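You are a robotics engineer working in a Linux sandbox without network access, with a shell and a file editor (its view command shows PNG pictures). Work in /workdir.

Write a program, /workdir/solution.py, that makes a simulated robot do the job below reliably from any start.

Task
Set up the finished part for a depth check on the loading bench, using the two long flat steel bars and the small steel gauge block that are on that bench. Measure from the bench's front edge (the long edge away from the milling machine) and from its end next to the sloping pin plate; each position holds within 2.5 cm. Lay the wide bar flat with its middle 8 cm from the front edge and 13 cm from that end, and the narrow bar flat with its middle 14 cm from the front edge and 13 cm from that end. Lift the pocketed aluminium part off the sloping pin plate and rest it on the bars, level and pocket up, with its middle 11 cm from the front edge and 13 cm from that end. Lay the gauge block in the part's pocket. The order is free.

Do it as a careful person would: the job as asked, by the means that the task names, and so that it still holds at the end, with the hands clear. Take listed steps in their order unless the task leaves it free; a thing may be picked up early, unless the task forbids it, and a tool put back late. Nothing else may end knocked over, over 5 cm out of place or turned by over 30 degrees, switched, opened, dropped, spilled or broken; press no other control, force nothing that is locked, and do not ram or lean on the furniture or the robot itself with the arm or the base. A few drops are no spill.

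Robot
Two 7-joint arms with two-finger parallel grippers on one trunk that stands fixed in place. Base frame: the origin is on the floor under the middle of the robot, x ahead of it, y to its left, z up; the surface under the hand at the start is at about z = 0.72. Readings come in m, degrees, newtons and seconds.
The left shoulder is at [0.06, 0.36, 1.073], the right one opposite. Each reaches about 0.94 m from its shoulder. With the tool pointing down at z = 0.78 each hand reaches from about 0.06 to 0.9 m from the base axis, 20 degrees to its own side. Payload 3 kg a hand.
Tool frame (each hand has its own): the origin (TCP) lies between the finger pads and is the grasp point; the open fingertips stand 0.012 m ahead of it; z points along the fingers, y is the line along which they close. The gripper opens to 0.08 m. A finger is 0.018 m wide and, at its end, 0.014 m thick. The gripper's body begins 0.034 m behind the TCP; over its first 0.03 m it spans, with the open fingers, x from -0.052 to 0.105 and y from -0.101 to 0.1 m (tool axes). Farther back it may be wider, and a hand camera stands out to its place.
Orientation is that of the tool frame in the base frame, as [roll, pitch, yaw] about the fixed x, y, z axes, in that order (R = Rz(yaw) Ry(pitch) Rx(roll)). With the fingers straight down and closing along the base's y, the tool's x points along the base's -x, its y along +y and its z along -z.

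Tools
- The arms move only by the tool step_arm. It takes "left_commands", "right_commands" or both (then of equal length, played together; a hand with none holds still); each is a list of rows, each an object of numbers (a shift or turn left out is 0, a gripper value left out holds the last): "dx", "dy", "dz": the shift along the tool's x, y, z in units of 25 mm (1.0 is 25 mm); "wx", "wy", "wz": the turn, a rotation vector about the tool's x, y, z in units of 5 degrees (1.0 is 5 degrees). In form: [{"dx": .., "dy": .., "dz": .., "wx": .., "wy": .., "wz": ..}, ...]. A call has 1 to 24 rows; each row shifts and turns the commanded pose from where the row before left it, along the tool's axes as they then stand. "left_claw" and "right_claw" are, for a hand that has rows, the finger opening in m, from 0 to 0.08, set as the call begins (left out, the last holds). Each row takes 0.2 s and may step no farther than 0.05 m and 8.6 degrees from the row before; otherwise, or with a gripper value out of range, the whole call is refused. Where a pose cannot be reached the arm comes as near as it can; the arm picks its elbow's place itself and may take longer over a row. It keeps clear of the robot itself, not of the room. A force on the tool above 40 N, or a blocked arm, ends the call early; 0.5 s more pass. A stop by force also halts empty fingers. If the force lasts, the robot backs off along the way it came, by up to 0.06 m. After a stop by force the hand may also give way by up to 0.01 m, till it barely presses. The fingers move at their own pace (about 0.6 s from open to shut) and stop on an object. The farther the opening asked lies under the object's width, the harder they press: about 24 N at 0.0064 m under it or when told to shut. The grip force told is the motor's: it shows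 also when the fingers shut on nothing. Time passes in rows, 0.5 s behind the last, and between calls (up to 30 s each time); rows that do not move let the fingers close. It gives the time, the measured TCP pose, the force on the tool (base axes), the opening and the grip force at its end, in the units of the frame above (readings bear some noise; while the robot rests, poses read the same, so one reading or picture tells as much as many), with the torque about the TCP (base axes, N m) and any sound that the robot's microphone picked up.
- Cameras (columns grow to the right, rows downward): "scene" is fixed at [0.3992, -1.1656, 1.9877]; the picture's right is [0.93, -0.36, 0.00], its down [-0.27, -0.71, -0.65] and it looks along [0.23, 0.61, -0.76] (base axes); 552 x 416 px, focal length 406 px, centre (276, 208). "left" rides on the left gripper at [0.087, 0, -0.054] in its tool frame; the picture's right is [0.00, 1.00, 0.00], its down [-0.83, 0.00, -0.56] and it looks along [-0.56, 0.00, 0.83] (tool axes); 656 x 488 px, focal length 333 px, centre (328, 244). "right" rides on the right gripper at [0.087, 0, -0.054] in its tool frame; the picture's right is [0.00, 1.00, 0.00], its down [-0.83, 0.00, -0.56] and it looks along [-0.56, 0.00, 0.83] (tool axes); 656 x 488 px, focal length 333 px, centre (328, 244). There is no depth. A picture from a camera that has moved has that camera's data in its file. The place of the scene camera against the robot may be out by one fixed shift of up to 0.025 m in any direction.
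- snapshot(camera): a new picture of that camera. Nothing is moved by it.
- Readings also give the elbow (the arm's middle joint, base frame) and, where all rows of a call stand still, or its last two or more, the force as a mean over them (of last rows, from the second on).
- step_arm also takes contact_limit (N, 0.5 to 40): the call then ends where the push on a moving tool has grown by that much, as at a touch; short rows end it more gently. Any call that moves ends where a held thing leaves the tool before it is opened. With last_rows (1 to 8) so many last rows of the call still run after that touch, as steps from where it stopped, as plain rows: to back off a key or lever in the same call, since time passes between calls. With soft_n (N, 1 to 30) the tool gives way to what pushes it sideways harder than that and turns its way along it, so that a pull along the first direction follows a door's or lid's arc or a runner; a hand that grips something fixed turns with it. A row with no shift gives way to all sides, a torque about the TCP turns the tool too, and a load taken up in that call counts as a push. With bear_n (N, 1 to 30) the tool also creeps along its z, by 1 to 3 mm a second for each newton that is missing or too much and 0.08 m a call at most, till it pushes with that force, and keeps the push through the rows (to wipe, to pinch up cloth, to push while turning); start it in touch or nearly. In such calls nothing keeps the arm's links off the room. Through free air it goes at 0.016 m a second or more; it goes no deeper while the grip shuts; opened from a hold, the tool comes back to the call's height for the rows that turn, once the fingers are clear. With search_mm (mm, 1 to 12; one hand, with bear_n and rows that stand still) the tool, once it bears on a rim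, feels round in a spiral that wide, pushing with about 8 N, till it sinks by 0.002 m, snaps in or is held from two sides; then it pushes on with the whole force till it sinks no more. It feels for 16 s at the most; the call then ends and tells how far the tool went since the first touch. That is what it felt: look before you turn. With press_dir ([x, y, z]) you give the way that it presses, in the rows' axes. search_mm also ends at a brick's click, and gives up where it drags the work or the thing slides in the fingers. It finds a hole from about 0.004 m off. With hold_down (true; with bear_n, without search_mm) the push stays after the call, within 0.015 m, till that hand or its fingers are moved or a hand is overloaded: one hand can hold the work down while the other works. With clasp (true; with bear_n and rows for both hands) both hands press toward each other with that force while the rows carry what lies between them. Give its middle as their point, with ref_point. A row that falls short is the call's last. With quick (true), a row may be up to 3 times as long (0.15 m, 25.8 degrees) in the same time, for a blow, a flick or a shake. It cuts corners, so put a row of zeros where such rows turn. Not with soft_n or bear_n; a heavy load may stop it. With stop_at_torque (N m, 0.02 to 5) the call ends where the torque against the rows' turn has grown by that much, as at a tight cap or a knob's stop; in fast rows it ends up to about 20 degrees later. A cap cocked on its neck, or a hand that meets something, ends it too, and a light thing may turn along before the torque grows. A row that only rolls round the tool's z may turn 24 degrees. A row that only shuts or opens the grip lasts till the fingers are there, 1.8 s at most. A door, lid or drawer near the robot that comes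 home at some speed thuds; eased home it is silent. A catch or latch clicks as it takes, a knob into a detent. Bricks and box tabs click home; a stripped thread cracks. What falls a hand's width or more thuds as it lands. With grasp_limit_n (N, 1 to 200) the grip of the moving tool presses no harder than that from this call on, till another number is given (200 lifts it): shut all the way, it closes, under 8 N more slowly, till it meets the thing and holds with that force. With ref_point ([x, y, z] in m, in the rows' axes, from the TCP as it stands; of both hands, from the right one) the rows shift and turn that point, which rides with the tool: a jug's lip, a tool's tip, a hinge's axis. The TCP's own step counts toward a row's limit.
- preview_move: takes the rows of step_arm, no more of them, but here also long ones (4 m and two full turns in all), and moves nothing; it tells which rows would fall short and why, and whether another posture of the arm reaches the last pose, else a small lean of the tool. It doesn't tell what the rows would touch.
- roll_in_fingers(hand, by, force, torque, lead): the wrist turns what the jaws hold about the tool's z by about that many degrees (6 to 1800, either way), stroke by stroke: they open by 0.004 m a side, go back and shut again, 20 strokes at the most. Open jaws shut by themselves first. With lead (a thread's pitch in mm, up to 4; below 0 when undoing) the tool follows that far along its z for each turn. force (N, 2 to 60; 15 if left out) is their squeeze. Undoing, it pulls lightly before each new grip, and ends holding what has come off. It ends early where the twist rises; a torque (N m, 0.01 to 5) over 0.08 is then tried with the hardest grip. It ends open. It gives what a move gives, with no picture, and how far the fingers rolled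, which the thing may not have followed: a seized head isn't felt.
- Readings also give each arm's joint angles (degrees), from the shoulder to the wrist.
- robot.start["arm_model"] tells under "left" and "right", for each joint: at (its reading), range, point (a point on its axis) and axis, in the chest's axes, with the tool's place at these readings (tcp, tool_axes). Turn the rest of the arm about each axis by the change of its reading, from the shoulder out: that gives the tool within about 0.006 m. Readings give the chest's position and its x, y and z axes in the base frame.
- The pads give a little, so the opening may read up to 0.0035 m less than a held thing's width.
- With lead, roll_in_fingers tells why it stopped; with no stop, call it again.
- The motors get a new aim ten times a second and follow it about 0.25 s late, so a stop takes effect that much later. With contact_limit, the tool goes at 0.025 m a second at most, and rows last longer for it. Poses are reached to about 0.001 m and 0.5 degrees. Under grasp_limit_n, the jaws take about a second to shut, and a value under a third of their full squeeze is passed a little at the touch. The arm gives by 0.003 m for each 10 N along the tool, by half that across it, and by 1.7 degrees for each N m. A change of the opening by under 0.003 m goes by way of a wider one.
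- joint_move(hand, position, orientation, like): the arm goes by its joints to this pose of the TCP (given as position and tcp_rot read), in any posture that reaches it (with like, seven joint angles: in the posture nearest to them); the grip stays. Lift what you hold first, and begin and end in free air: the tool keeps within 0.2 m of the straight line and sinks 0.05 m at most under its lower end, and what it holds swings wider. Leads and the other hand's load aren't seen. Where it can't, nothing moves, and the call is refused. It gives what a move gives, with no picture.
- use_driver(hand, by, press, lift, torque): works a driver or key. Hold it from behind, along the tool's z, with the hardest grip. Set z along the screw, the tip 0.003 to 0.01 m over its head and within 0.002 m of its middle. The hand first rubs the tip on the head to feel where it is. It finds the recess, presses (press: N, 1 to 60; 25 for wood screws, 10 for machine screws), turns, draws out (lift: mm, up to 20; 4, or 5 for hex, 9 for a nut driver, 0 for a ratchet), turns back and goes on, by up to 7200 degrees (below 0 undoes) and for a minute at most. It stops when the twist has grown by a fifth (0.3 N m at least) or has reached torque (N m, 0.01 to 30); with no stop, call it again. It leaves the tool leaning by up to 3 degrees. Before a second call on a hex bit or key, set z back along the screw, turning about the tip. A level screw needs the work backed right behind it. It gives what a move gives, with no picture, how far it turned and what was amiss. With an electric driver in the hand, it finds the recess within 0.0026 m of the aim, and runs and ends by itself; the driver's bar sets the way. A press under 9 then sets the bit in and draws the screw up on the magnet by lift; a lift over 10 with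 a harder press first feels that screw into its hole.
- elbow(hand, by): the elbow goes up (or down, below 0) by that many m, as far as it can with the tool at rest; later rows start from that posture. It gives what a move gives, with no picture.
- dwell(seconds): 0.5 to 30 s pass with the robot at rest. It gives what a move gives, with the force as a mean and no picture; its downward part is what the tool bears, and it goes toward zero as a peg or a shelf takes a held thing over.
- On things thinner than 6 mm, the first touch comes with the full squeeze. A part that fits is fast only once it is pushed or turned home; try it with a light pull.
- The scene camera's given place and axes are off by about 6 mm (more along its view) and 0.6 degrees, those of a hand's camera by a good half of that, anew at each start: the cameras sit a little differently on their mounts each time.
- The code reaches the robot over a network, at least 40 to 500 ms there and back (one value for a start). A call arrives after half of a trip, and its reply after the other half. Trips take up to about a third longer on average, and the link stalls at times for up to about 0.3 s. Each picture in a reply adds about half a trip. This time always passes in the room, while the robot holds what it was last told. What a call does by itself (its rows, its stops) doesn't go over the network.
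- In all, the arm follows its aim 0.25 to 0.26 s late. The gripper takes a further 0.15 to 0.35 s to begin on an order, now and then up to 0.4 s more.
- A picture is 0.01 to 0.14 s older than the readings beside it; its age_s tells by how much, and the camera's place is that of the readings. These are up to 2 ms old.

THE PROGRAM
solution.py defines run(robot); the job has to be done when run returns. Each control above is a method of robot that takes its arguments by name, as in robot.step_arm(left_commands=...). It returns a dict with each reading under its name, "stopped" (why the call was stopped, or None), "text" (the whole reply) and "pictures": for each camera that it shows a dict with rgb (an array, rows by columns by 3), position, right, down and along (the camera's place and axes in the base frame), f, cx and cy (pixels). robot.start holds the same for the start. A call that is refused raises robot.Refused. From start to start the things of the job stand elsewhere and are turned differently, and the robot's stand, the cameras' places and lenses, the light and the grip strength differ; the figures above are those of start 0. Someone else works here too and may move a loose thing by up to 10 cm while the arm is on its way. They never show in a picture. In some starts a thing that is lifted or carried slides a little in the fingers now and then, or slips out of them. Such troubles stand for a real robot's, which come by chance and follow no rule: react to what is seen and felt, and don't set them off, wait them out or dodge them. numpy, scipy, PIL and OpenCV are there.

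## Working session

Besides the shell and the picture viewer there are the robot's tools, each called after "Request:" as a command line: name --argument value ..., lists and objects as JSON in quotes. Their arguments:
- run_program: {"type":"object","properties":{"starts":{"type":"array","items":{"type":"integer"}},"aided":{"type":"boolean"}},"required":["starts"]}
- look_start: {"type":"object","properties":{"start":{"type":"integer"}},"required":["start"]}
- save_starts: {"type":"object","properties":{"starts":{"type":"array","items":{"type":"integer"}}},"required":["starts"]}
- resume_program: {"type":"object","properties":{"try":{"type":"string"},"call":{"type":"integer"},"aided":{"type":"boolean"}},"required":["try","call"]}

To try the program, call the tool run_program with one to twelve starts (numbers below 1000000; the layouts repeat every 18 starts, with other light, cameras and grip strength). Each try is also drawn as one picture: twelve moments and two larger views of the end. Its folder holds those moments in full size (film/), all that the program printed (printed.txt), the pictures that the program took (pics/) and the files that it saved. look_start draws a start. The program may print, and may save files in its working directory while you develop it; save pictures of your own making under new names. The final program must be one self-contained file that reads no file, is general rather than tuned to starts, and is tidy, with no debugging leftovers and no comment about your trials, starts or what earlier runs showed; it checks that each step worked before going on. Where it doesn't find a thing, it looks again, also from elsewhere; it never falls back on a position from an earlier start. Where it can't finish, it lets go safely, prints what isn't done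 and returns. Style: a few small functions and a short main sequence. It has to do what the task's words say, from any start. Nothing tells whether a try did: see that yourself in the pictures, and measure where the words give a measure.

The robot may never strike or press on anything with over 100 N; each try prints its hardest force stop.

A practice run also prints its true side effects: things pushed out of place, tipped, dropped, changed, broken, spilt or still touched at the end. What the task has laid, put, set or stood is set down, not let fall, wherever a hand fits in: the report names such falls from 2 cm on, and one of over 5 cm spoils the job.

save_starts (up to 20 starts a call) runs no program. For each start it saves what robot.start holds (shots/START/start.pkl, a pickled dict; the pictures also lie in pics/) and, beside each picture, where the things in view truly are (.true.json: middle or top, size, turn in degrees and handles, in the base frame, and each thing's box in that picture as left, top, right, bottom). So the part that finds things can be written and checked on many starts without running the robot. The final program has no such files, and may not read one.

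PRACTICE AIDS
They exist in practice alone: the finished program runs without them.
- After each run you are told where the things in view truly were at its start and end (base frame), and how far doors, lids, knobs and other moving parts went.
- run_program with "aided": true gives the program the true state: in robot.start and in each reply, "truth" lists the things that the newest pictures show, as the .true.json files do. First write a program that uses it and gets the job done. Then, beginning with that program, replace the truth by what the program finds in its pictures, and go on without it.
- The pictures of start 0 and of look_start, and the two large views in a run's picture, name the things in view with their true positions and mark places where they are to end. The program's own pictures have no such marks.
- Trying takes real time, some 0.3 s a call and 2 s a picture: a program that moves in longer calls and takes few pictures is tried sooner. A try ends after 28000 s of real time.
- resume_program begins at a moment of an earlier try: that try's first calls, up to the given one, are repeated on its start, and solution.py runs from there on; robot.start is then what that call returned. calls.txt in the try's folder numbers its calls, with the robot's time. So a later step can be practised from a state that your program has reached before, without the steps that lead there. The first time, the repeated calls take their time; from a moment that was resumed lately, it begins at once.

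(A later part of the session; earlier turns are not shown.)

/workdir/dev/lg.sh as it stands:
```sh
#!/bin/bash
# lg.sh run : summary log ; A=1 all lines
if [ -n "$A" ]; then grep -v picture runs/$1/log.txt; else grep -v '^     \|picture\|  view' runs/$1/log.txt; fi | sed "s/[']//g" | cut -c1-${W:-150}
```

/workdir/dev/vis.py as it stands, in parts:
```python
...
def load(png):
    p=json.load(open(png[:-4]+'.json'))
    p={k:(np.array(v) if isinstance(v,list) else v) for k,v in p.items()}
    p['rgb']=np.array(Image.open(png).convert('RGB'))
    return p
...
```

```bash
cd /workdir; for r in 122 140 128; do echo == $r; W=190 dev/lg.sh 027_start$r; done
```

```text
== 122
  camera right 0.58 [-0.0005  0.0047 -0.0016]
  camera left 0.54 [ 0.     -0.0009  0.0007]
   bench 0.82
  bench 0.45 e-1 -2 y-0.2
  survey part [((0.37), e-1 0 -2 y0 t14/14), ((0.25), e-24 1 -6 y0 t14/14), ((0.21), e-1 19 1 y0 t14/14)]
  inspect part 0.41 e-1 1 -1 y-0 t14/14 [((0.17), e-15 8 28 y-0 t6/14)]
  survey wide bar [((0.26), e250 251 1 y-0 t0/0), ((0.26), e-3 -2 2 y-0 t0/0), ((0.18), e-2 15 -1 y-0 t0/0)]
  inspect wide bar 0.33 e-2 -1 1 y-0 t0/0 [((0.16), e-13 -11 32 y-0 t0/0)]
  survey narrow bar [((0.35), e-3 -1 3 y0 t0/0), ((0.21), e282 412 -1 y90 t0/0), ((0.2), e288 411 -0 y90 t0/0)]
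  inspect narrow bar 0.45 e-1 -1 -1 y0 t0/0 [((0.29), e-11 -11 33 y0 t0/0)]
  survey gauge block [((0.23), e366 -166 0 y16 t0/0), ((0.14), e378 -0 0 y-66 t0/0), ((0.14), e365 -139 0 y15 t0/0)]
  survey gauge block [((0.18), e370 -143 -1 y16 t0/0), ((0.16), e365 -142 3 y16 t0/0), ((0.15), e369 -170 0 y15 t0/0)]
  survey gauge block [((0.16), e368 -159 -1 y14 t0/0), ((0.16), e365 -160 1 y14 t0/0), ((0.16), e128 -202 -2 y16 t0/0)]
  survey gauge block [((0.3), e-2 -1 1 y-2 t0/0), ((0.16), e130 -125 -1 y-76 t0/0), ((0.15), e-1 -95 -0 y15 t0/0)]
  inspect gauge block 0.35 e-1 -1 -2 y-0 t0/0 [((0.13), e2 -95 -2 y16 t0/0)]
TRANSFER wide bar [ 0.08 -0.13  0.01]
  inspect wide bar 0.47 e-2 -1 1 y-0 t0/0 [((0.2), e-13 10 31 y-0 t0/0)]
  grasp 34.5 right 0.028 [0.    0.004 0.006] [-0. -7.  0.] [0.706, 39.262, 0.675, 11.788]
  near 0.5 0.002 e-2 -1 1 y-0 t0/0
  short -0.0007
  short 0.0071
Trouble: the wide bar did not come to rest at its goals height
  inspect part 0.57 e-0 1 -1 y-0 t14/14 [((0.22), e-23 20 -7 y0 t14/14)]
  inspect wide bar 0.49 e-1 -1 -1 y1 t0/0 [((0.23), e-13 11 36 y1 t0/0)]
  inspect narrow bar 0.62 e-1 -1 -1 y-0 t0/0 [((0.37), e-10 -10 31 y0 t0/0)]
  inspect gauge block 0.56 e-2 -1 2 y-1 t0/0 [((0.19), e-1 -94 0 y16 t0/0)]
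TRANSFER wide bar [ 0.08 -0.13  0.01]
  inspect wide bar 0.51 e-1 -1 1 y1 t0/0 [((0.21), e-9 11 37 y1 t0/0)]
  grasp 0.9 right 0.028 [-0.     0.     0.002] [ 0. -0.  0.] [0.673, 11.577, 0.675, 11.788]
  near 0.45 0.002 e-1 -1 1 y1 t0/0
  short -0.0005
  short 0.0017
  inspect wide bar 0.49 e-1 -1 1 y-0 t0/0 [((0.21), e-5 42 14 y0 t0/0)]
TRANSFER narrow bar [ 0.14 -0.13  0.01]
  inspect narrow bar 0.6 e-1 -1 -1 y0 t0/0 [((0.4), e-10 -9 28 y0 t0/0)]
  grasp 18.3 right 0.014 [0.04  0.    0.002] [0. 0. 0.] [0.595, 38.81, 0.705, 16.662]
  near 0.04 0.006 e81 -49 0 y-1 t0/0
Trouble: the narrow bar has moved
  inspect narrow bar 0.48 e-2 -0 -1 y0 t0/0 [((0.29), e2 -14 28 y0 t0/0)]
TRANSFER narrow bar [ 0.14 -0.13  0.01]
  inspect narrow bar 0.54 e-1 -0 -1 y0 t0/0 [((0.34), e-11 11 33 y0 t0/0)]
  grasp 23.7 right 0.014 [0.04  0.    0.002] [0. 0. 0.] [0.524, 34.411, 0.705, 16.662]
  near 0.5 0.002 e-2 -0 0 y0 t0/0
  short 0.0001
  short 0.0028
  inspect wide bar 0.53 e-1 -0 -1 y0 t0/0 [((0.21), e-8 11 35 y0 t0/0)]
  inspect narrow bar 0.35 e-2 1 4 y0 t0/0 [((0.2), e-17 -8 36 y0 t0/0)]
TRANSFER part [ 0.11  -0.13   0.035]
  inspect part 0.57 e-0 1 -1 y-0 t14/14 [((0.22), e-14 8 27 y1 t7/14)]
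  grasp 24.6 left 0.0235 [0.    0.036 0.002] [ -0. -14.   0.] [0.311, -47.221, 0.683, -21.043]
  near 0.49 0.002 e-1 1 1 y-0 t14/14
  short -0.0007
  short 0.0012
  inspect part 0.56 e-1 -0 0 y-0 t0/0 [((0.24), e-16 10 31 y-3 t12/0)]
TRANSFER gauge block [ 0.109 -0.13   0.034]
  inspect gauge block 0.57 e-1 -1 1 y-1 t0/0 [((0.16), e-35 78 13 y-74 t0/0)]
  grasp 8.5 right 0.02 [ 0.    -0.     0.003] [ 0. -0.  0.] [0.64, 6.779, 0.695, -76.919]
  near 0.4 0.002 e-1 -1 1 y-1 t0/0
  short -0.0007
  short 0.0015
  inspect part 0.57 e-1 -0 0 y-0 t0/0 [((0.23), e-17 -9 32 y1 t11/0)]
  inspect gauge block 0.44 e-2 -1 2 y-0 t0/0 [((0.18), e-16 -23 22 y-0 t0/0)]
Done: the set-up is in place.
== 140
  camera right 0.52 [ 0.0013  0.0005 -0.0011]
  camera left 0.54 [-0.0054 -0.0003 -0.0001]
   bench 0.83
  bench 0.5 e1 -0 y0.4
  survey part [((0.35), e-1 1 -1 y-0 t14/14), ((0.35), e-1 1 -0 y-0 t14/14), ((0.23), e-23 1 -7 y1 t14/14)]
  inspect part 0.4 e-0 1 -1 y0 t14/14 [((0.16), e-14 8 28 y-0 t5/14)]
  survey wide bar [((0.36), e4 1 -1 y0 t0/0), ((0.34), e6 0 -4 y0 t0/0), ((0.27), e3 12 1 y0 t0/0)]
  inspect wide bar 0.37 e1 0 0 y1 t0/0 [((0.2), e-20 11 32 y1 t0/0)]
  survey narrow bar [((0.39), e3 1 2 y0 t0/0), ((0.35), e3 6 0 y0 t0/0), ((0.35), e3 7 1 y0 t0/0)]
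  inspect narrow bar 0.47 e1 0 -1 y0 t0/0 [((0.29), e-9 -11 34 y1 t0/0)]
  survey gauge block [((0.33), e2 1 -2 y-2 t0/0), ((0.21), e371 -160 2 y13 t0/0), ((0.15), e372 -134 0 y16 t0/0)]
  inspect gauge block 0.36 e1 -0 1 y-1 t0/0 [((0.2), e3 -94 -2 y16 t0/0)]
TRANSFER wide bar [ 0.08 -0.13  0.01]
  inspect wide bar 0.59 e1 0 1 y0 t0/0 [((0.3), e-13 9 29 y0 t0/0)]
  grasp 33.3 right 0.028 [0.    0.    0.006] [ 0. -7.  0.] [0.704, 39.904, 0.678, 12.449]
  near 0.5 0.001 e1 0 1 y0 t0/0
  short -0.0005
  short 0.0071
Trouble: the wide bar did not come to rest at its goals height
  inspect part 0.57 e-0 1 -1 y-0 t14/14 [((0.2), e-14 8 28 y-0 t5/14)]
  inspect wide bar 0.53 e2 -0 -0 y0 t0/0 [((0.23), e-9 -10 31 y-1 t0/0)]
  inspect narrow bar 0.69 e1 -0 -1 y0 t0/0 [((0.37), e-9 10 32 y0 t0/0)]
  inspect gauge block 0.49 e1 -1 1 y-0 t0/0 [((0.2), e3 -94 -4 y16 t0/0)]
TRANSFER wide bar [ 0.08 -0.13  0.01]
  inspect wide bar 0.52 e1 0 -1 y0 t0/0 [((0.23), e-6 -11 35 y0 t0/0)]
  grasp 0.8 right 0.028 [0.    0.    0.002] [0. 0. 0.] [0.681, 12.349, 0.678, 12.449]
  near 0.4 0.003 e1 0 0 y0 t0/0
  short 0.0004
  short 0.0015
  inspect wide bar 0.56 e1 -0 -0 y1 t0/0 [((0.22), e0 50 0 y1 t0/0)]
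TRANSFER narrow bar [ 0.14 -0.13  0.01]
  inspect narrow bar 0.68 e1 1 -1 y0 t0/0 [((0.41), e-8 -9 32 y1 t0/0)]
  grasp 18.9 right 0.014 [ 0.04  -0.     0.002] [0. 0. 0.] [0.598, 38.919, 0.709, 17.274]
  near 0.51 0.001 e1 1 0 y0 t0/0
  short 0.0006
  short 0.0019
  inspect wide bar 0.54 e1 0 -0 y1 t0/0 [((0.26), e-7 -9 29 y1 t0/0)]
  inspect narrow bar 0.37 e0 0 1 y0 t0/0 [((0.14), e-22 28 39 y-0 t0/0)]
TRANSFER part [ 0.11  -0.13   0.035]
  inspect part 0.55 e-0 1 -1 y0 t14/14 [((0.2), e-14 11 29 y-0 t2/14)]
  grasp 17.2 left 0.0235 [0.    0.036 0.002] [  0. -14.   0.] [0.311, -46.924, 0.684, -20.632]
  near 0.44 0.001 e-1 1 1 y0 t14/14
  short -0.0009
  short 0.0006
  inspect part 0.53 e1 0 1 y1 t1/0 [((0.21), e-17 -8 35 y-1 t12/0)]
TRANSFER gauge block [ 0.111 -0.131  0.034]
  inspect gauge block 0.5 e1 0 3 y-1 t0/0 [((0.15), e-29 76 -3 y-76 t0/0)]
  grasp 9.0 right 0.02 [0.    0.    0.003] [ 0. -0.  0.] [0.642, 6.723, 0.699, -75.533]
  near 0.44 0.004 e1 0 3 y-1 t0/0
  short -0.002
  short 0.0014
  inspect part 0.54 e1 0 0 y1 t1/0 [((0.2), e-17 -9 33 y1 t11/0)]
  inspect gauge block 0.3 e-1 -1 5 y-1 t0/0 [((0.17), e8 27 -5 y90 t0/0)]
  survey gauge block [((0.31), e6 13 -22 y1 t0/0), ((0.23), e375 -308 -23 y86 t0/0), ((0.14), e375 -281 -23 y88 t0/0)]
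  inspect gauge block 0.34 e1 -0 0 y1 t0/0 [((0.13), e-8 54 -4 y1 t0/0)]
Done: the set-up is in place.
== 128
  camera right 0.52 [ 0.0035  0.0021 -0.0042]
  camera left 0.52 [ 0.0009  0.0028 -0.0006]
   bench 0.88
  bench 0.5 e0 -0 y-0.0
  survey part [((0.35), e1 1 -4 y0 t18/14), ((0.34), e1 0 -3 y0 t14/14), ((0.34), e1 0 -3 y0 t14/14)]
  inspect part 0.41 e1 0 -2 y1 t14/14 [((0.14), e-13 -82 18 y-0 t14/14)]
  survey wide bar [((0.45), e-1 2 0 y-1 t0/0), ((0.44), e-3 -1 7 y-0 t0/0), ((0.27), e303 30 2 y0 t0/0)]
  inspect wide bar 0.33 e-1 0 1 y-0 t0/0 [((0.22), e-18 -10 33 y-0 t0/0)]
  survey narrow bar [((0.35), e-1 1 -1 y0 t0/0), ((0.28), e-2 11 2 y0 t0/0), ((0.22), e-0 -23 -2 y0 t0/0)]
  inspect narrow bar 0.36 e-1 0 -2 y0 t0/0 [((0.25), e-9 9 27 y0 t0/0)]
  survey gauge block [((0.29), e-1 2 2 y1 t0/0), ((0.19), e367 111 2 y-84 t0/0), ((0.17), e69 -48 -0 y-88 t0/0)]
  inspect gauge block 0.17 e60 63 11 y-84 t0/0 [((0.15), e57 -45 17 y-85 t0/0)]
  survey gauge block [((0.16), e370 135 2 y-84 t0/0), ((0.15), e77 296 2 y-82 t0/0), ((0.15), e70 71 0 y-84 t0/0)]
  survey gauge block [((0.19), e71 69 -2 y-84 t0/0), ((0.18), e-2 2 -2 y-1 t0/0), ((0.16), e372 119 0 y-85 t0/0)]
  inspect gauge block 0.47 e-0 -2 -5 y0 t0/0 [((0.25), e1 12 25 y1 t0/0)]
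TRANSFER wide bar [ 0.08 -0.13  0.01]
  inspect wide bar 0.56 e-0 0 -1 y0 t0/0 [((0.3), e-14 -11 36 y-0 t0/0)]
  grasp 26.9 right 0.028 [ 0.04  -0.     0.002] [0. 0. 0.] [0.712, 26.657, 0.657, 14.575]
  near 0.41 0.002 e-1 0 0 y0 t0/0
  short 0.0004
  short 0.0018
  inspect wide bar 0.51 e-0 0 0 y0 t0/0 [((0.13), e-8 32 36 y-0 t0/0)]
TRANSFER narrow bar [ 0.14 -0.13  0.01]
  inspect narrow bar 0.54 e-0 1 -1 y0 t0/0 [((0.35), e-9 9 28 y0 t0/0)]
  grasp 19.5 right 0.014 [0.04  0.    0.002] [0. 0. 0.] [0.659, 49.409, 0.708, 16.799]
  near 0.5 0.001 e-1 1 0 y0 t0/0
  short 0.0005
  short 0.0014
  inspect wide bar 0.26 e0 1 -1 y-1 t0/0 [((0.17), e-13 5 29 y-0 t0/0)]
  survey wide bar [((0.25), e-3 -3 11 y0 t0/0), ((0.25), e-2 1 4 y0 t0/0), ((0.23), e0 4 -4 y-0 t0/0)]
  inspect wide bar 0.27 e-0 1 -0 y-0 t0/0 [((0.2), e-14 5 28 y-0 t0/0)]
  survey wide bar [((0.15), e148 -140 3 y-0 t0/0), ((0.15), e149 -118 2 y-0 t0/0), ((0.15), e151 -136 -2 y-0 t0/0)]
  inspect wide bar 0.2 e140 -137 10 y0 t0/0 [((0.17), e138 -177 13 y0 t0/0)]
  survey wide bar [((0.13), e178 -544 -1 y-2 t0/0), ((0.13), e370 -559 1 y27 t0/0), ((0.13), e150 -554 0 y-0 t0/0)]
  inspect wide bar 0.12 e180 -545 -4 y-2 t0/0 [((0.1), e296 -571 12 y-2 t0/0)]
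  survey wide bar [((0.32), e0 2 -1 y-0 t0/0), ((0.32), e-0 1 -0 y-0 t0/0), ((0.31), e-1 1 2 y-0 t0/0)]
  inspect wide bar 0.28 e-1 0 0 y-0 t0/0 [((0.15), e-13 -24 40 y0 t0/0)]
  inspect wide bar 0.23 e1 0 -0 y-0 t0/0 [((0.12), e-6 34 19 y-1 t0/0)]
  inspect wide bar 0.37 e-3 -1 3 y0 t0/0 [((0.18), e-15 -6 31 y-0 t0/0)]
  inspect narrow bar 0.35 e0 0 -0 y-0 t0/0 [((0.17), e-19 30 34 y-1 t0/0)]
TRANSFER wide bar [ 0.08 -0.13  0.01]
  inspect wide bar 0.35 e-0 0 0 y-0 t0/0 [((0.26), e1 40 -2 y0 t0/0)]
  grasp 47.6 right 0.028 [-0.     0.     0.003] [ 8. -0.  0.] [0.71, 12.142, 0.664, 13.824]
  near 0.45 0.002 e-0 0 0 y-0 t0/0
  short 0.0094
Trouble: something is in the fingers way at the wide bar
  inspect wide bar 0.28 e-0 1 -0 y-1 t0/0 [((0.19), e-13 5 28 y-0 t0/0)]
  survey wide bar [((0.25), e390 -133 2 y-0 t0/0), ((0.24), e-1 1 2 y-1 t0/0), ((0.22), e-3 -6 10 y-1 t0/0)]
  inspect wide bar 0.27 e-0 0 0 y-0 t0/0 [((0.19), e-14 4 28 y-0 t0/0)]
  survey wide bar [((0.16), e148 -139 4 y-0 t0/0), ((0.15), e150 -135 -1 y-0 t0/0), ((0.15), e150 -137 1 y-0 t0/0)]
  inspect wide bar 0.17 e151 -190 -4 y-0 t0/0 [((0.16), e139 -163 11 y0 t0/0)]
  survey wide bar [((0.14), e149 -498 1 y-0 t0/0), ((0.12), e149 -554 1 y-0 t0/0), ((0.1), e371 -385 -2 y-6 t0/0)]
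  inspect wide bar 0.13 e171 -542 13 y-2 t0/0 [((0.13), e207 -595 11 y88 t0/0)]
  survey wide bar [((0.33), e-0 1 -0 y-0 t0/0), ((0.33), e0 2 -1 y-0 t0/0), ((0.33), e-0 1 -1 y-0 t0/0)]
  inspect wide bar 0.28 e-3 -0 6 y-0 t0/0 [((0.12), e-13 -24 40 y0 t0/0)]
  inspect wide bar 0.22 e1 -0 1 y-0 t0/0 [((0.11), e-7 -6 34 y-0 t0/0)]
  inspect wide bar 0.33 e-1 -0 0 y-0 t0/0 [((0.15), e-9 -7 36 y0 t0/0)]
TRANSFER wide bar [ 0.08 -0.13  0.01]
  inspect wide bar 0.27 e-1 1 0 y-0 t0/0 [((0.19), e-14 5 28 y-0 t0/0)]
  survey wide bar [((0.26), e-1 1 1 y-1 t0/0), ((0.19), e-1 61 -1 y0 t0/0), ((0.19), e1 26 -5 y0 t0/0)]
  inspect wide bar 0.28 e-0 1 -0 y-0 t0/0 [((0.12), e-13 -17 35 y1 t0/0)]
  survey wide bar [((0.16), e152 -124 -4 y0 t0/0), ((0.15), e149 -188 2 y0 t0/0), ((0.15), e151 -138 -2 y0 t0/0)]
  inspect wide bar 0.17 e141 -162 9 y-0 t0/0 [((0.09), e125 -184 31 y-0 t0/0)]
  survey wide bar [((0.14), e150 -554 0 y0 t0/0), ((0.14), e178 -545 -1 y-2 t0/0), ((0.13), e150 -563 -0 y0 t0/0)]
  inspect wide bar 0.12 e152 -495 -3 y-0 t0/0 [((0.11), e170 -556 12 y-2 t0/0)]
  survey wide bar [((0.3), e0 1 0 y-0 t0/0), ((0.3), e0 2 -1 y-0 t0/0), ((0.3), e-0 1 1 y-0 t0/0)]
  inspect wide bar 0.29 e-1 -0 0 y-0 t0/0 [((0.12), e-13 -25 41 y0 t0/0)]
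  inspect wide bar 0.21 e1 -0 1 y-0 t0/0 [((0.14), e1 30 -1 y-0 t0/0)]
  inspect wide bar 0.36 e-2 -1 3 y-0 t0/0 [((0.16), e-9 -6 35 y0 t0/0)]
  grasp 41.5 left 0.028 [-0.04   0.004  0.002] [ 0. -0.  0.] [0.625, 154.017, 0.612, 158.191]
Trouble: the left arm stopped: stopped in row 12 (left hand): the arm was blocked (hand on something outside); the commanded pose is now the measured one
  inspect wide bar 0.23 e-1 1 -0 y-0 t0/0 [((0.18), e-13 -12 26 y-0 t0/0)]
  survey wide bar [((0.23), e-2 0 5 y0 t0/0), ((0.23), e-3 -3 11 y0 t0/0), ((0.2), e0 5 -6 y-0 t0/0)]
  inspect wide bar 0.22 e-0 1 1 y-0 t0/0 [((0.12), e-16 2 33 y-1 t0/0)]
  survey wide bar [((0.15), e150 -191 -0 y0 t0/0), ((0.15), e150 -191 0 y1 t0/0), ((0.14), e149 -231 1 y0 t0/0)]
  inspect wide bar 0.16 e152 -136 -4 y-0 t0/0 [((0.15), e143 -185 13 y0 t0/0)]
  survey wide bar [((0.19), e276 -833 4 y4 t0/0), ((0.13), e151 -556 -0 y-0 t0/0), ((0.13), e371 -560 -1 y28 t0/0)]
  survey wide bar [((0.28), e-3 0 8 y-0 t0/0), ((0.27), e2 10 -7 y-0 t0/0), ((0.17), e148 -189 1 y1 t0/0)]
  inspect wide bar 0.23 e-1 0 0 y-0 t0/0 [((0.13), e-14 -18 30 y-0 t0/0)]
  inspect wide bar 0.18 e0 0 1 y-0 t0/0 [((0.12), e-8 -1 35 y-0 t0/0)]
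  inspect wide bar 0.26 e-2 -1 3 y-0 t0/0 [((0.15), e-10 -7 36 y0 t0/0)]
TRANSFER wide bar [ 0.08 -0.13  0.01]
  inspect wide bar 0.24 e-0 1 -0 y-1 t0/0 [((0.2), e-14 -7 27 y-0 t0/0)]
  survey wide bar [((0.25), e389 -131 2 y0 t0/0), ((0.21), e-1 1 2 y-1 t0/0), ((0.17), e150 -491 1 y0 t0/0)]
  survey wide bar [((0.15), e445 -454 -3 y-89 t0/0), ((0.14), e340 -340 -0 y-0 t0/0), ((0.14), e149 -202 1 y0 t0/0)]
  survey wide bar [((0.19), e279 -837 1 y3 t0/0), ((0.09), e375 -333 0 y-2 t0/0), ((0.09), e372 -386 -1 y-3 t0/0)]
  survey wide bar [((0.26), e0 2 -2 y-0 t0/0), ((0.25), e-0 1 -0 y-1 t0/0), ((0.22), e1 11 -6 y-0 t0/0)]
  inspect wide bar 0.23 e-1 0 -0 y-0 t0/0 [((0.1), e-15 -22 35 y-0 t0/0)]
  inspect wide bar 0.19 e0 -0 1 y-0 t0/0 [((0.1), e1 31 0 y-0 t0/0)]
  inspect wide bar 0.28 e-2 -0 3 y-0 t0/0 [((0.15), e-10 -7 36 y0 t0/0)]
  grasp 48.7 left 0.028 [-0.02   0.     0.002] [ 0. -0.  0.] [0.628, 155.563, 0.62, 159.71]
  near 0.47 0.006 e-2 -0 3 y-0 t0/0
  short 0.0076
  slide [-0.025 -0.025  0.   ]
Trouble: something is in the fingers way at the wide bar
  inspect wide bar 0.23 e-0 1 0 y-0 t0/0 [((0.16), e54 -18 1 y-3 t0/0)]
  survey wide bar [((0.25), e-2 -5 11 y-1 t0/0), ((0.22), e-0 1 3 y-1 t0/0), ((0.22), e1 4 -3 y-1 t0/0)]
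  inspect wide bar 0.21 e-0 1 -0 y-0 t0/0 [((0.18), e-11 -29 25 y-0 t0/0)]
  survey wide bar [((0.16), e171 -165 5 y-3 t0/0), ((0.15), e174 -167 -1 y-3 t0/0), ((0.15), e172 -151 3 y-3 t0/0)]
  inspect wide bar 0.16 e172 -110 1 y-3 t0/0 [((0.15), e164 -160 16 y-3 t0/0)]
  survey wide bar [((0.21), e303 -813 1 y0 t0/0), ((0.14), e372 -330 1 y-3 t0/0), ((0.13), e174 -531 0 y-3 t0/0)]
  survey wide bar [((0.25), e-0 2 -0 y-1 t0/0), ((0.21), e0 14 -3 y-1 t0/0), ((0.2), e0 15 -5 y-1 t0/0)]
  inspect wide bar 0.18 e-5 -0 10 y1 t0/0 [((0.16), e-16 12 37 y-0 t0/0)]
  inspect wide bar 0.25 e1 0 -1 y-0 t0/0 [((0.17), e-2 -5 28 y-1 t0/0)]
  inspect wide bar 0.22 e-3 -1 7 y-0 t0/0 [((0.13), e-6 -20 34 y-1 t0/0)]
TRANSFER wide bar [ 0.08 -0.13  0.01]
  inspect wide bar 0.23 e-0 1 -0 y-0 t0/0 [((0.19), e-11 -28 25 y-0 t0/0)]
  survey wide bar [((0.25), e-1 -5 10 y-1 t0/0), ((0.24), e413 -108 2 y-3 t0/0), ((0.24), e0 3 -0 y-1 t0/0)]
  inspect wide bar 0.22 e-10 -8 22 y-0 t0/0 [((0.11), e-5 27 9 y-0 t0/0)]
  survey wide bar [((0.15), e174 -109 -1 y-3 t0/0), ((0.15), e174 -161 0 y-3 t0/0), ((0.14), e174 -113 -0 y-3 t0/0)]
  inspect wide bar 0.18 e165 -110 9 y-3 t0/0 [((0.17), e164 -155 11 y-3 t0/0)]
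  survey wide bar [((0.22), e303 -814 0 y0 t0/0), ((0.09), e348 -563 2 y9 t0/0), ((0.08), e353 -575 -1 y9 t0/0)]
  survey wide bar [((0.31), e-2 -2 6 y-1 t0/0), ((0.28), e-0 2 1 y-1 t0/0), ((0.24), e3 3 -11 y-1 t0/0)]
  inspect wide bar 0.21 e-1 -0 1 y-0 t0/0 [((0.17), e-12 -12 28 y-0 t0/0)]
  inspect wide bar 0.24 e1 0 -0 y-0 t0/0 [((0.12), e-3 6 36 y-0 t0/0)]
  inspect wide bar 0.24 e-3 -0 6 y-0 t0/0 [((0.2), e-10 -3 36 y0 t0/0)]
  grasp 5.8 right 0.028 [-0.     0.     0.002] [0. 0. 0.] [0.692, 13.717, 0.677, 11.945]
  near 0.45 0.002 e1 0 0 y-0 t0/0
  short 0.0003
  short 0.0009
  inspect wide bar 0.55 e-1 -0 1 y0 t0/0 [((0.22), e-10 -9 30 y-2 t0/0)]
  inspect narrow bar 0.38 e0 -0 -1 y1 t0/0 [((0.22), e-15 9 26 y-1 t0/0)]
TRANSFER part [ 0.11  -0.13   0.035]
  inspect part 0.54 e1 0 -1 y1 t14/14 [((0.18), e-12 -6 26 y1 t14/14)]
  grasp 20.9 left 0.0235 [ 0.    -0.036  0.002] [ -0. -14.   0.] [0.312, -46.435, 0.683, -21.006]
  near 0.46 0.002 e-0 0 1 y1 t14/14
  short -0.0007
Trouble: the left arm fell short
  unwind
  inspect part 0.56 e0 0 -0 y-1 t0/0 [((0.21), e-19 -8 36 y-1 t13/0)]
TRANSFER part [ 0.125 -0.36   0.025]
  inspect part 0.55 e0 0 -0 y-0 t0/0 [((0.11), e-33 -10 27 y89 t0/0)]
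  grasp 18.0 right 0.0235 [0.    0.036 0.002] [ 0. -0.  0.] [0.668, 11.529, 0.588, 29.261]
  near 0.44 0.002 e0 0 -0 y-0 t0/0
  short 0.0011
  short 0.0017
  inspect part 0.61 e-0 -0 -1 y-0 t0/0 [((0.23), e-14 10 38 y0 t17/0)]
  inspect wide bar 0.51 e-1 -0 1 y0 t0/0 [((0.21), e-2 47 2 y1 t0/0)]
  inspect narrow bar 0.37 e-1 -0 -0 y0 t0/0 [((0.14), e-27 -10 39 y1 t0/0)]
  inspect gauge block 0.44 e-1 0 4 y-1 t0/0 [((0.21), e-10 1 38 y-1 t0/0)]
TRANSFER part [ 0.11  -0.13   0.035]
  inspect part 0.6 e-0 -0 -1 y-0 t0/0 [((0.23), e-10 9 30 y-3 t16/0)]
  grasp 4.6 right 0.0235 [-0.    -0.036  0.002] [ 0. -0.  0.] [0.587, 28.991, 0.667, 11.683]
  near 0.45 0.002 e-1 -0 1 y-0 t0/0
  short 0.0002
  short 0.0015
  inspect part 0.55 e-1 0 -0 y-0 t0/0 [((0.21), e-19 10 35 y1 t12/0)]
TRANSFER gauge block [ 0.109 -0.13   0.034]
  inspect gauge block 0.39 e-2 -0 4 y0 t0/0 [((0.18), e-9 1 37 y-1 t0/0)]
  grasp 7.1 right 0.02 [0.    0.    0.003] [-0. -0.  0.] [0.588, -48.83, 0.697, -77.042]
  near 0.45 0.003 e-2 -0 4 y0 t0/0
  short -0.0025
  short 0.0017
  inspect part 0.55 e-0 0 -0 y-0 t0/0 [((0.21), e-16 -8 31 y-0 t10/0)]
  inspect gauge block 0.31 e2 1 -2 y-1 t0/0 [((0.13), e6 55 -9 y-1 t0/0)]
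Done: the set-up is in place.
```

```bash
cd /workdir; A=1 W=220 dev/lg.sh 027_start128 | awk '/TRANSFER wide/{c++} c>=1 && c<2' | head -60; cat runs/027_start128/printed.txt | head; grep -n picture runs/027_start128/log.txt | sed -n 8,24p
```

```text
TRANSFER wide bar [ 0.08 -0.13  0.01]
  view right 23 0 [ 0.195 -0.249  0.01 ]
      82.9 r [0.7914, -0.0679, 0.9019] F [-0.2, 0.1, 0.2] o 0.08 0.1 [20, 63, 2, 44, -1, 76, 22]  
  inspect wide bar 0.56 e-0 0 -1 y0 t0/0 [((0.3), e-14 -11 36 y-0 t0/0)]
  grasp 26.9 right 0.028 [ 0.04  -0.     0.002] [0. 0. 0.] [0.712, 26.657, 0.657, 14.575]
      89.3 r [0.8066, -0.1069, 0.85] F [-0.5, -0.4, 0.4] o 0.0436 0.0 [12, 63, 14, 52, -13, 66, -67]  
      90.7 r [0.8044, -0.1086, 0.7765] F [-0.4, -0.3, 0.1] o 0.0436 0.1 [12, 70, 13, 51, -14, 60, -67]  
  near 0.41 0.002 e-1 0 0 y0 t0/0
      92.3 r [0.8061, -0.1086, 0.7769] F [0.7, 0.1, -0.7] o 0.0436 0.1 [12, 71, 13, 50, -14, 61, -67]  
      96.7 r [0.8056, -0.109, 0.7324] F [-0.1, -0.7, 0.7] o 0.0436 0.1 [13, 78, 12, 44, -14, 60, -67] stopped in row 18 (right hand): the force on the tool change 
  short 0.0004
      97.7 r [0.8057, -0.109, 0.7333] F [0.1, 0.1, 0.6] o 0.0436 0.1 [13, 77, 12, 44, -14, 60, -67]  
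      100.1 r [0.8056, -0.109, 0.7333] F [-0.3, 0.2, 1.0] o 0.028 40.3 [13, 77, 12, 44, -14, 60, -67]  
      101.1 r [0.8056, -0.109, 0.7333] F [-0.4, -0.3, -0.2] o 0.028 40.2 [13, 77, 12, 44, -14, 60, -67]  
      102.5 r [0.8044, -0.1088, 0.7769] F [-0.7, -0.2, -2.6] o 0.028 40.1 [12, 70, 13, 51, -14, 60, -67]  
      105.6 r [0.6897, 0.0102, 0.7779] F [-0.3, 0.0, -3.6] o 0.028 39.9 [20, 56, 14, 78, -15, 47, -52]  
      106.6 r [0.69, 0.0102, 0.7768] F [-0.2, 0.5, -2.1] o 0.028 40.5 [20, 56, 14, 78, -16, 48, -52]  
      110.4 r [0.6898, 0.0097, 0.7338] F [0.8, 0.0, -1.8] o 0.028 39.7 [21, 61, 13, 75, -16, 45, -52] stopped in row 15 (right hand): the force on the tool change 
  short 0.0018
      112.5 r [0.6898, 0.0097, 0.7338] F [0.8, 0.1, -2.6] o 0.028 40.3 [21, 61, 13, 75, -16, 45, -52]  
      115.1 r [0.69, 0.0097, 0.7344] F [0.1, 0.1, 0.3] o 0.0357 0.1 [21, 61, 13, 75, -16, 46, -52]  
      116.3 r [0.6915, 0.0104, 0.7783] F [0.0, -0.9, 0.1] o 0.0357 0.0 [20, 56, 14, 77, -16, 48, -52]  
  view right 15 0 [ 0.08 -0.13  0.01]
      118.5 r [0.6902, 0.0095, 0.8506] F [-0.2, 0.1, 0.3] o 0.0803 0.1 [19, 48, 15, 80, -14, 53, -52]  
      123.3 r [0.7001, 0.0505, 0.9017] F [0.1, 1.0, -0.2] o 0.0803 0.1 [30, 61, 3, 46, 3, 83, 31]  
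  inspect wide bar 0.51 e-0 0 0 y0 t0/0 [((0.13), e-8 32 36 y-0 t0/0)]
TRANSFER narrow bar [ 0.14 -0.13  0.01]
  view right 15 0 [ 0.181 -0.554  0.01 ]
      129.0 r [0.7998, -0.3734, 0.8999] F [-0.5, -0.3, -1.3] o 0.0803 0.2 [1, 56, -3, 56, 2, 80, -2]  
  inspect narrow bar 0.54 e-0 1 -1 y0 t0/0 [((0.35), e-9 9 28 y0 t0/0)]
  grasp 19.5 right 0.014 [0.04  0.    0.002] [0. 0. 0.] [0.659, 49.409, 0.708, 16.799]
      135.8 r [0.7917, -0.4124, 0.8501] F [0.5, 0.1, -0.1] o 0.0302 0.1 [-13, 49, 12, 79, -11, 54, -88]  
      137.2 r [0.7912, -0.4134, 0.778] F [-0.3, 0.3, 0.3] o 0.0302 0.0 [-12, 56, 11, 78, -12, 47, -88]  
  near 0.5 0.001 e-1 1 0 y0 t0/0
      138.8 r [0.7913, -0.4136, 0.7768] F [-0.3, -0.2, 0.0] o 0.0302 0.1 [-12, 56, 11, 77, -12, 48, -88]  
      143.0 r [0.7916, -0.4137, 0.7325] F [0.4, -0.4, 0.4] o 0.0302 0.0 [-12, 62, 10, 74, -13, 46, -88] stopped in row 17 (right hand): the force on the tool change 
  short 0.0005
      144.0 r [0.7916, -0.4136, 0.7332] F [0.9, -0.2, -0.7] o 0.0302 0.0 [-12, 62, 10, 74, -13, 46, -88]  
      146.4 r [0.7916, -0.4136, 0.7331] F [0.7, 1.1, 0.2] o 0.0136 40.2 [-12, 62, 10, 74, -13, 46, -88]  
      147.4 r [0.7916, -0.4136, 0.7331] F [-0.6, -0.2, 1.5] o 0.0136 39.6 [-12, 62, 10, 74, -13, 46, -88]  
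      148.9 r [0.7911, -0.4136, 0.778] F [0.2, 0.0, -1.4] o 0.0136 40.1 [-12, 56, 11, 77, -12, 48, -88]  
      154.5 r [0.7528, -0.0055, 0.7766] F [-0.4, 0.1, -0.9] o 0.0136 40.0 [20, 67, 13, 56, -14, 58, -57]  
      155.9 r [0.7514, 0.0099, 0.7766] F [-0.5, 0.6, -1.4] o 0.0136 39.6 [21, 69, 13, 52, -14, 59, -57]  
      156.9 r [0.7498, 0.0104, 0.7771] F [0.5, 0.4, -2.1] o 0.0136 40.2 [21, 69, 13, 52, -14, 60, -57]  
      160.8 r [0.7508, 0.0099, 0.7334] F [0.0, -0.3, -0.4] o 0.0136 39.6 [22, 76, 12, 46, -14, 59, -57] stopped in row 16 (right hand): the force on the tool change 
  short 0.0014
      162.8 r [0.7508, 0.0099, 0.7334] F [-0.7, -0.9, 1.3] o 0.0136 40.0 [22, 76, 12, 46, -14, 59, -57]  
      165.4 r [0.7508, 0.0099, 0.7333] F [0.2, -0.2, -0.8] o 0.022 0.0 [22, 76, 12, 46, -14, 59, -57]  
      166.7 r [0.7506, 0.0098, 0.7767] F [-0.8, 0.1, -0.3] o 0.022 0.1 [21, 70, 13, 52, -14, 60, -57]  
  view right 15 0 [ 0.08 -0.13  0.01]
      168.4 r [0.7497, 0.0106, 0.8512] F [0.0, 0.0, 0.5] o 0.0802 0.0 [21, 61, 14, 56, -13, 64, -57]  
      173.0 r [0.7004, 0.0505, 0.9016] F [0.4, 0.7, 0.4] o 0.0802 0.1 [30, 61, 4, 46, 3, 82, 31]  
  inspect wide bar 0.26 e0 1 -1 y-1 t0/0 [((0.17), e-13 5 29 y-0 t0/0)]
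  view right 23 0 [ 0.22 -0.38  0.  ]
      178.3 r [0.6995, -0.1986, 1.1699] F [-1.1, -0.4, -0.7] o 0.0802 0.1 [15, 22, -1, 74, 1, 88, 14]  
  survey wide bar [((0.25), e-3 -3 11 y0 t0/0), ((0.25), e-2 1 4 y0 t0/0), ((0.23), e0 4 -4 y-0 t0/0)]
  view right 23 0 [ 0.106 -0.13   0.01 ]
      183.7 r [0.7026, 0.0514, 0.9006] F [0.4, 0.4, 0.0] o 0.0802 0.1 [30, 53, 3, 62, -1, 68, 33]  
  inspect wide bar 0.27 e-0 1 -0 y-0 t0/0 [((0.2), e-14 5 28 y-0 t0/0)]
  view right 39 0 [ 0.35 -0.3   0.  ]
something is in the fingers' way at the wide bar ... 
the left arm stopped: stopped in row 12 (left hand): the arm was block ... s now the measured one
something is in the fingers' way at the wide bar ... 
the left arm fell short ... 
40:    picture 8 inspect narrow bar cpu 11
44:    picture 9 survey gauge block cpu 12
48:    picture 10 inspect gauge block cpu 13
52:    picture 11 survey gauge block cpu 13
56:    picture 12 survey gauge block cpu 14
60:    picture 13 inspect gauge block cpu 15
65:    picture 14 inspect wide bar cpu 15
70:    picture 15 near wide bar cpu 16
89:    picture 16 inspect wide bar cpu 17
94:    picture 17 inspect narrow bar cpu 18
99:    picture 18 near narrow bar cpu 19
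119:    picture 19 inspect wide bar cpu 19
123:    picture 20 survey wide bar cpu 20
127:    picture 21 inspect wide bar cpu 21
131:    picture 22 survey wide bar cpu 23
135:    picture 23 inspect wide bar cpu 24
139:    picture 24 survey wide bar cpu 25
```

```bash
cd /workdir; cat dev/mos.py; python3 dev/mos.py 027_start128 16 4
```

```text
# mos.py RUN first count : mosaic of the program's own pictures
import sys,glob,json,numpy as np,cv2
run,first,n=sys.argv[1],int(sys.argv[2]),int(sys.argv[3])
fs=sorted(glob.glob(f'/workdir/runs/{run}/pics/*.png'),key=lambda f:int(f.split('/')[-1].split('_')[0]))
fs=[f for f in fs if int(f.split('/')[-1].split('_')[0])>=first][:n]
T=[]
for f in fs:
    im=cv2.resize(cv2.imread(f),(492,366),interpolation=cv2.INTER_AREA); cv2.putText(im,f.split('/')[-1],(4,16),0,0.5,(0,0,255),1); T.append(im)
while len(T)%3: T.append(T[0]*0)
cv2.imwrite('/workdir/v/a.png',np.vstack([np.hstack(T[i:i+3]) for i in range(0,len(T),3)]))
```

View /workdir/v/a.png

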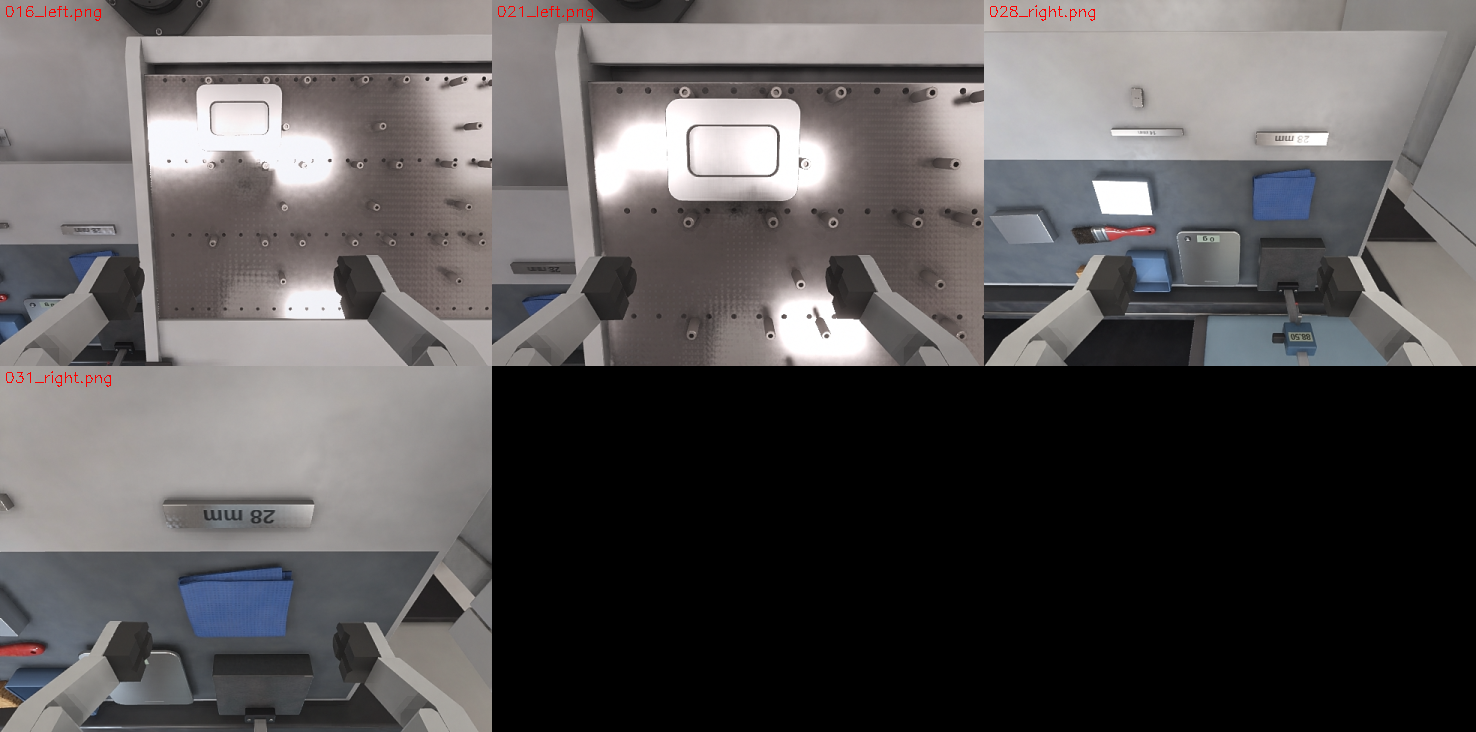

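```bash
cd /workdir; cat > dev/kv.py <<'EOF'
# kv.py RUN n n n : mosaic of kept pictures
import sys,pickle,cv2,numpy as np
T=[]
for n in sys.argv[2:]:
    d=pickle.load(open(f'/workdir/runs/{sys.argv[1]}/k{int(n):03d}.pkl','rb'))
    im=cv2.imdecode(d['pic']['png'],1)[...,::-1].copy(); cv2.putText(im,f"{n} {d['tag']}",(4,16),0,0.5,(0,0,255),1); T.append(im)
while len(T)%2: T.append(T[0]*0)
cv2.imwrite('/workdir/v/a.png',np.vstack([np.hstack(T[i:i+2]) for i in range(0,len(T),2)]))
EOF
python3 dev/kv.py 027_start128 16 19; A=1 W=260 dev/lg.sh 027_start128 | awk '/TRANSFER part/{c++} c==1' | head -40
```

```text
TRANSFER part [ 0.11  -0.13   0.035]
      707.5 r [0.3819, -0.5865, 1.2401] F [-0.7, 1.1, -0.9] o 0.0798 0.2 [-29, -30, -4, 123, -2, 86, -6]  
      709.5 r [0.3433, -0.661, 1.281] F [-0.6, -0.2, 0.4] o 0.0798 0.1 [-32, -25, -11, 113, -5, 92, -12]  
  view left 15 0 [-0.144  0.193  0.224]
      713.0 l [0.4751, 0.3714, 1.1303] F [0.0, -0.1, 0.4] o 0.08 0.0 [40, -23, -37, 127, -12, 84, 10]  
      714.1 l [0.474, 0.3739, 1.1162] F [0.2, -0.5, 0.4] o 0.08 0.1 [40, -24, -37, 129, -13, 81, 10]  
  inspect part 0.54 e1 0 -1 y1 t14/14 [((0.18), e-12 -6 26 y1 t14/14)]
  grasp 20.9 left 0.0235 [ 0.    -0.036  0.002] [ -0. -14.   0.] [0.312, -46.435, 0.683, -21.006]
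      718.9 l [0.4737, 0.374, 1.1296] F [0.1, 0.8, 0.2] o 0.04 0.0 [40, -24, -36, 128, -13, 83, 10]  
      724.1 l [0.4875, 0.3747, 1.1299] F [-0.6, -1.0, -1.3] o 0.04 0.2 [52, -46, -45, 142, -38, 64, -62]  
      725.7 l [0.4877, 0.3737, 1.0148] F [0.1, -0.4, 0.1] o 0.04 0.0 [53, -38, -56, 152, -46, 45, -58]  
  near 0.46 0.002 e-0 0 1 y1 t14/14
      727.3 l [0.4869, 0.3743, 1.0127] F [-0.4, -0.5, -0.5] o 0.04 0.1 [53, -38, -57, 153, -46, 44, -58]  
      731.9 l [0.4975, 0.3731, 0.969] F [-1.1, 0.4, 0.4] o 0.04 0.2 [58, -30, -65, 153, -48, 35, -57] stopped in row 18 (left hand): the force on the tool changed 
  short -0.0007
      732.9 l [0.4977, 0.3729, 0.97] F [0.9, -0.3, -0.6] o 0.04 0.0 [58, -30, -65, 153, -48, 35, -57]  
      735.3 l [0.4974, 0.373, 0.9698] F [-0.1, 0.1, -0.1] o 0.0238 40.3 [58, -30, -65, 153, -48, 35, -57]  
      736.3 l [0.4972, 0.373, 0.9698] F [-3.1, 0.7, -0.2] o 0.0238 40.0 [58, -30, -65, 153, -48, 35, -57]  
      737.7 l [0.4981, 0.3742, 1.0148] F [-0.4, 0.8, -7.4] o 0.0238 39.9 [55, -36, -58, 151, -45, 44, -60]  
      741.4 l [0.6963, 0.3008, 1.0635] F [-0.7, 0.2, -6.4] o 0.0238 39.9 [123, -24, -111, 110, -32, 51, -64]  
      745.6 l [0.7514, 0.0496, 0.8425] F [0.4, -0.6, -7.5] o 0.0238 39.5 [164, -93, -90, 68, -94, 87, -38]  
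      746.6 l [0.7521, 0.051, 0.84] F [0.3, -0.4, -6.7] o 0.0238 40.2 [164, -93, -90, 68, -94, 87, -38]  
      747.6 l [0.7527, 0.0512, 0.8369] F [-0.3, 0.6, -6.7] o 0.0238 40.0 [164, -93, -90, 68, -94, 87, -38]  
Trouble: the left arm fell short
      749.6 l [0.7528, 0.0512, 0.8369] F [0.0, 0.6, -7.3] o 0.0238 39.8 [164, -93, -90, 68, -94, 87, -38]  
      751.3 l [0.753, 0.0517, 0.8267] F [-0.6, -0.6, -6.8] o 0.0238 40.4 [164, -93, -91, 67, -94, 86, -38] stopped in row 5 (left hand): the arm was blocked; the comma [the left forearm leant on something, up to 23 N]
      753.8 l [0.7528, 0.0515, 0.8267] F [0.5, -1.2, -0.7] o 0.0318 0.1 [164, -93, -91, 67, -94, 86, -38]  [the left forearm leant on something, up to 12 N]
      755.8 l [0.7518, 0.0511, 0.9612] F [0.3, 0.0, 0.9] o 0.0318 0.0 [164, -79, -92, 68, -82, 90, -39]  
  unwind
      762.0 l [0.3404, 0.6598, 1.2798] F [-0.4, 0.2, 0.5] o 0.0318 0.1 [-21, -27, -19, 114, -8, 92, -9]  
  view right 23 0 [ 0.107 -0.13   0.01 ]
      768.7 r [0.6659, -0.0256, 0.941] F [-0.9, 0.0, 0.6] o 0.0798 0.0 [7, 37, 27, 88, -16, 62, 41]  
      770.7 r [0.7034, 0.0511, 0.9014] F [0.1, 0.4, 0.2] o 0.0798 0.0 [18, 56, 24, 60, -20, 70, 40]  
  inspect part 0.56 e0 0 -0 y-1 t0/0 [((0.21), e-19 -8 36 y-1 t13/0)]
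```

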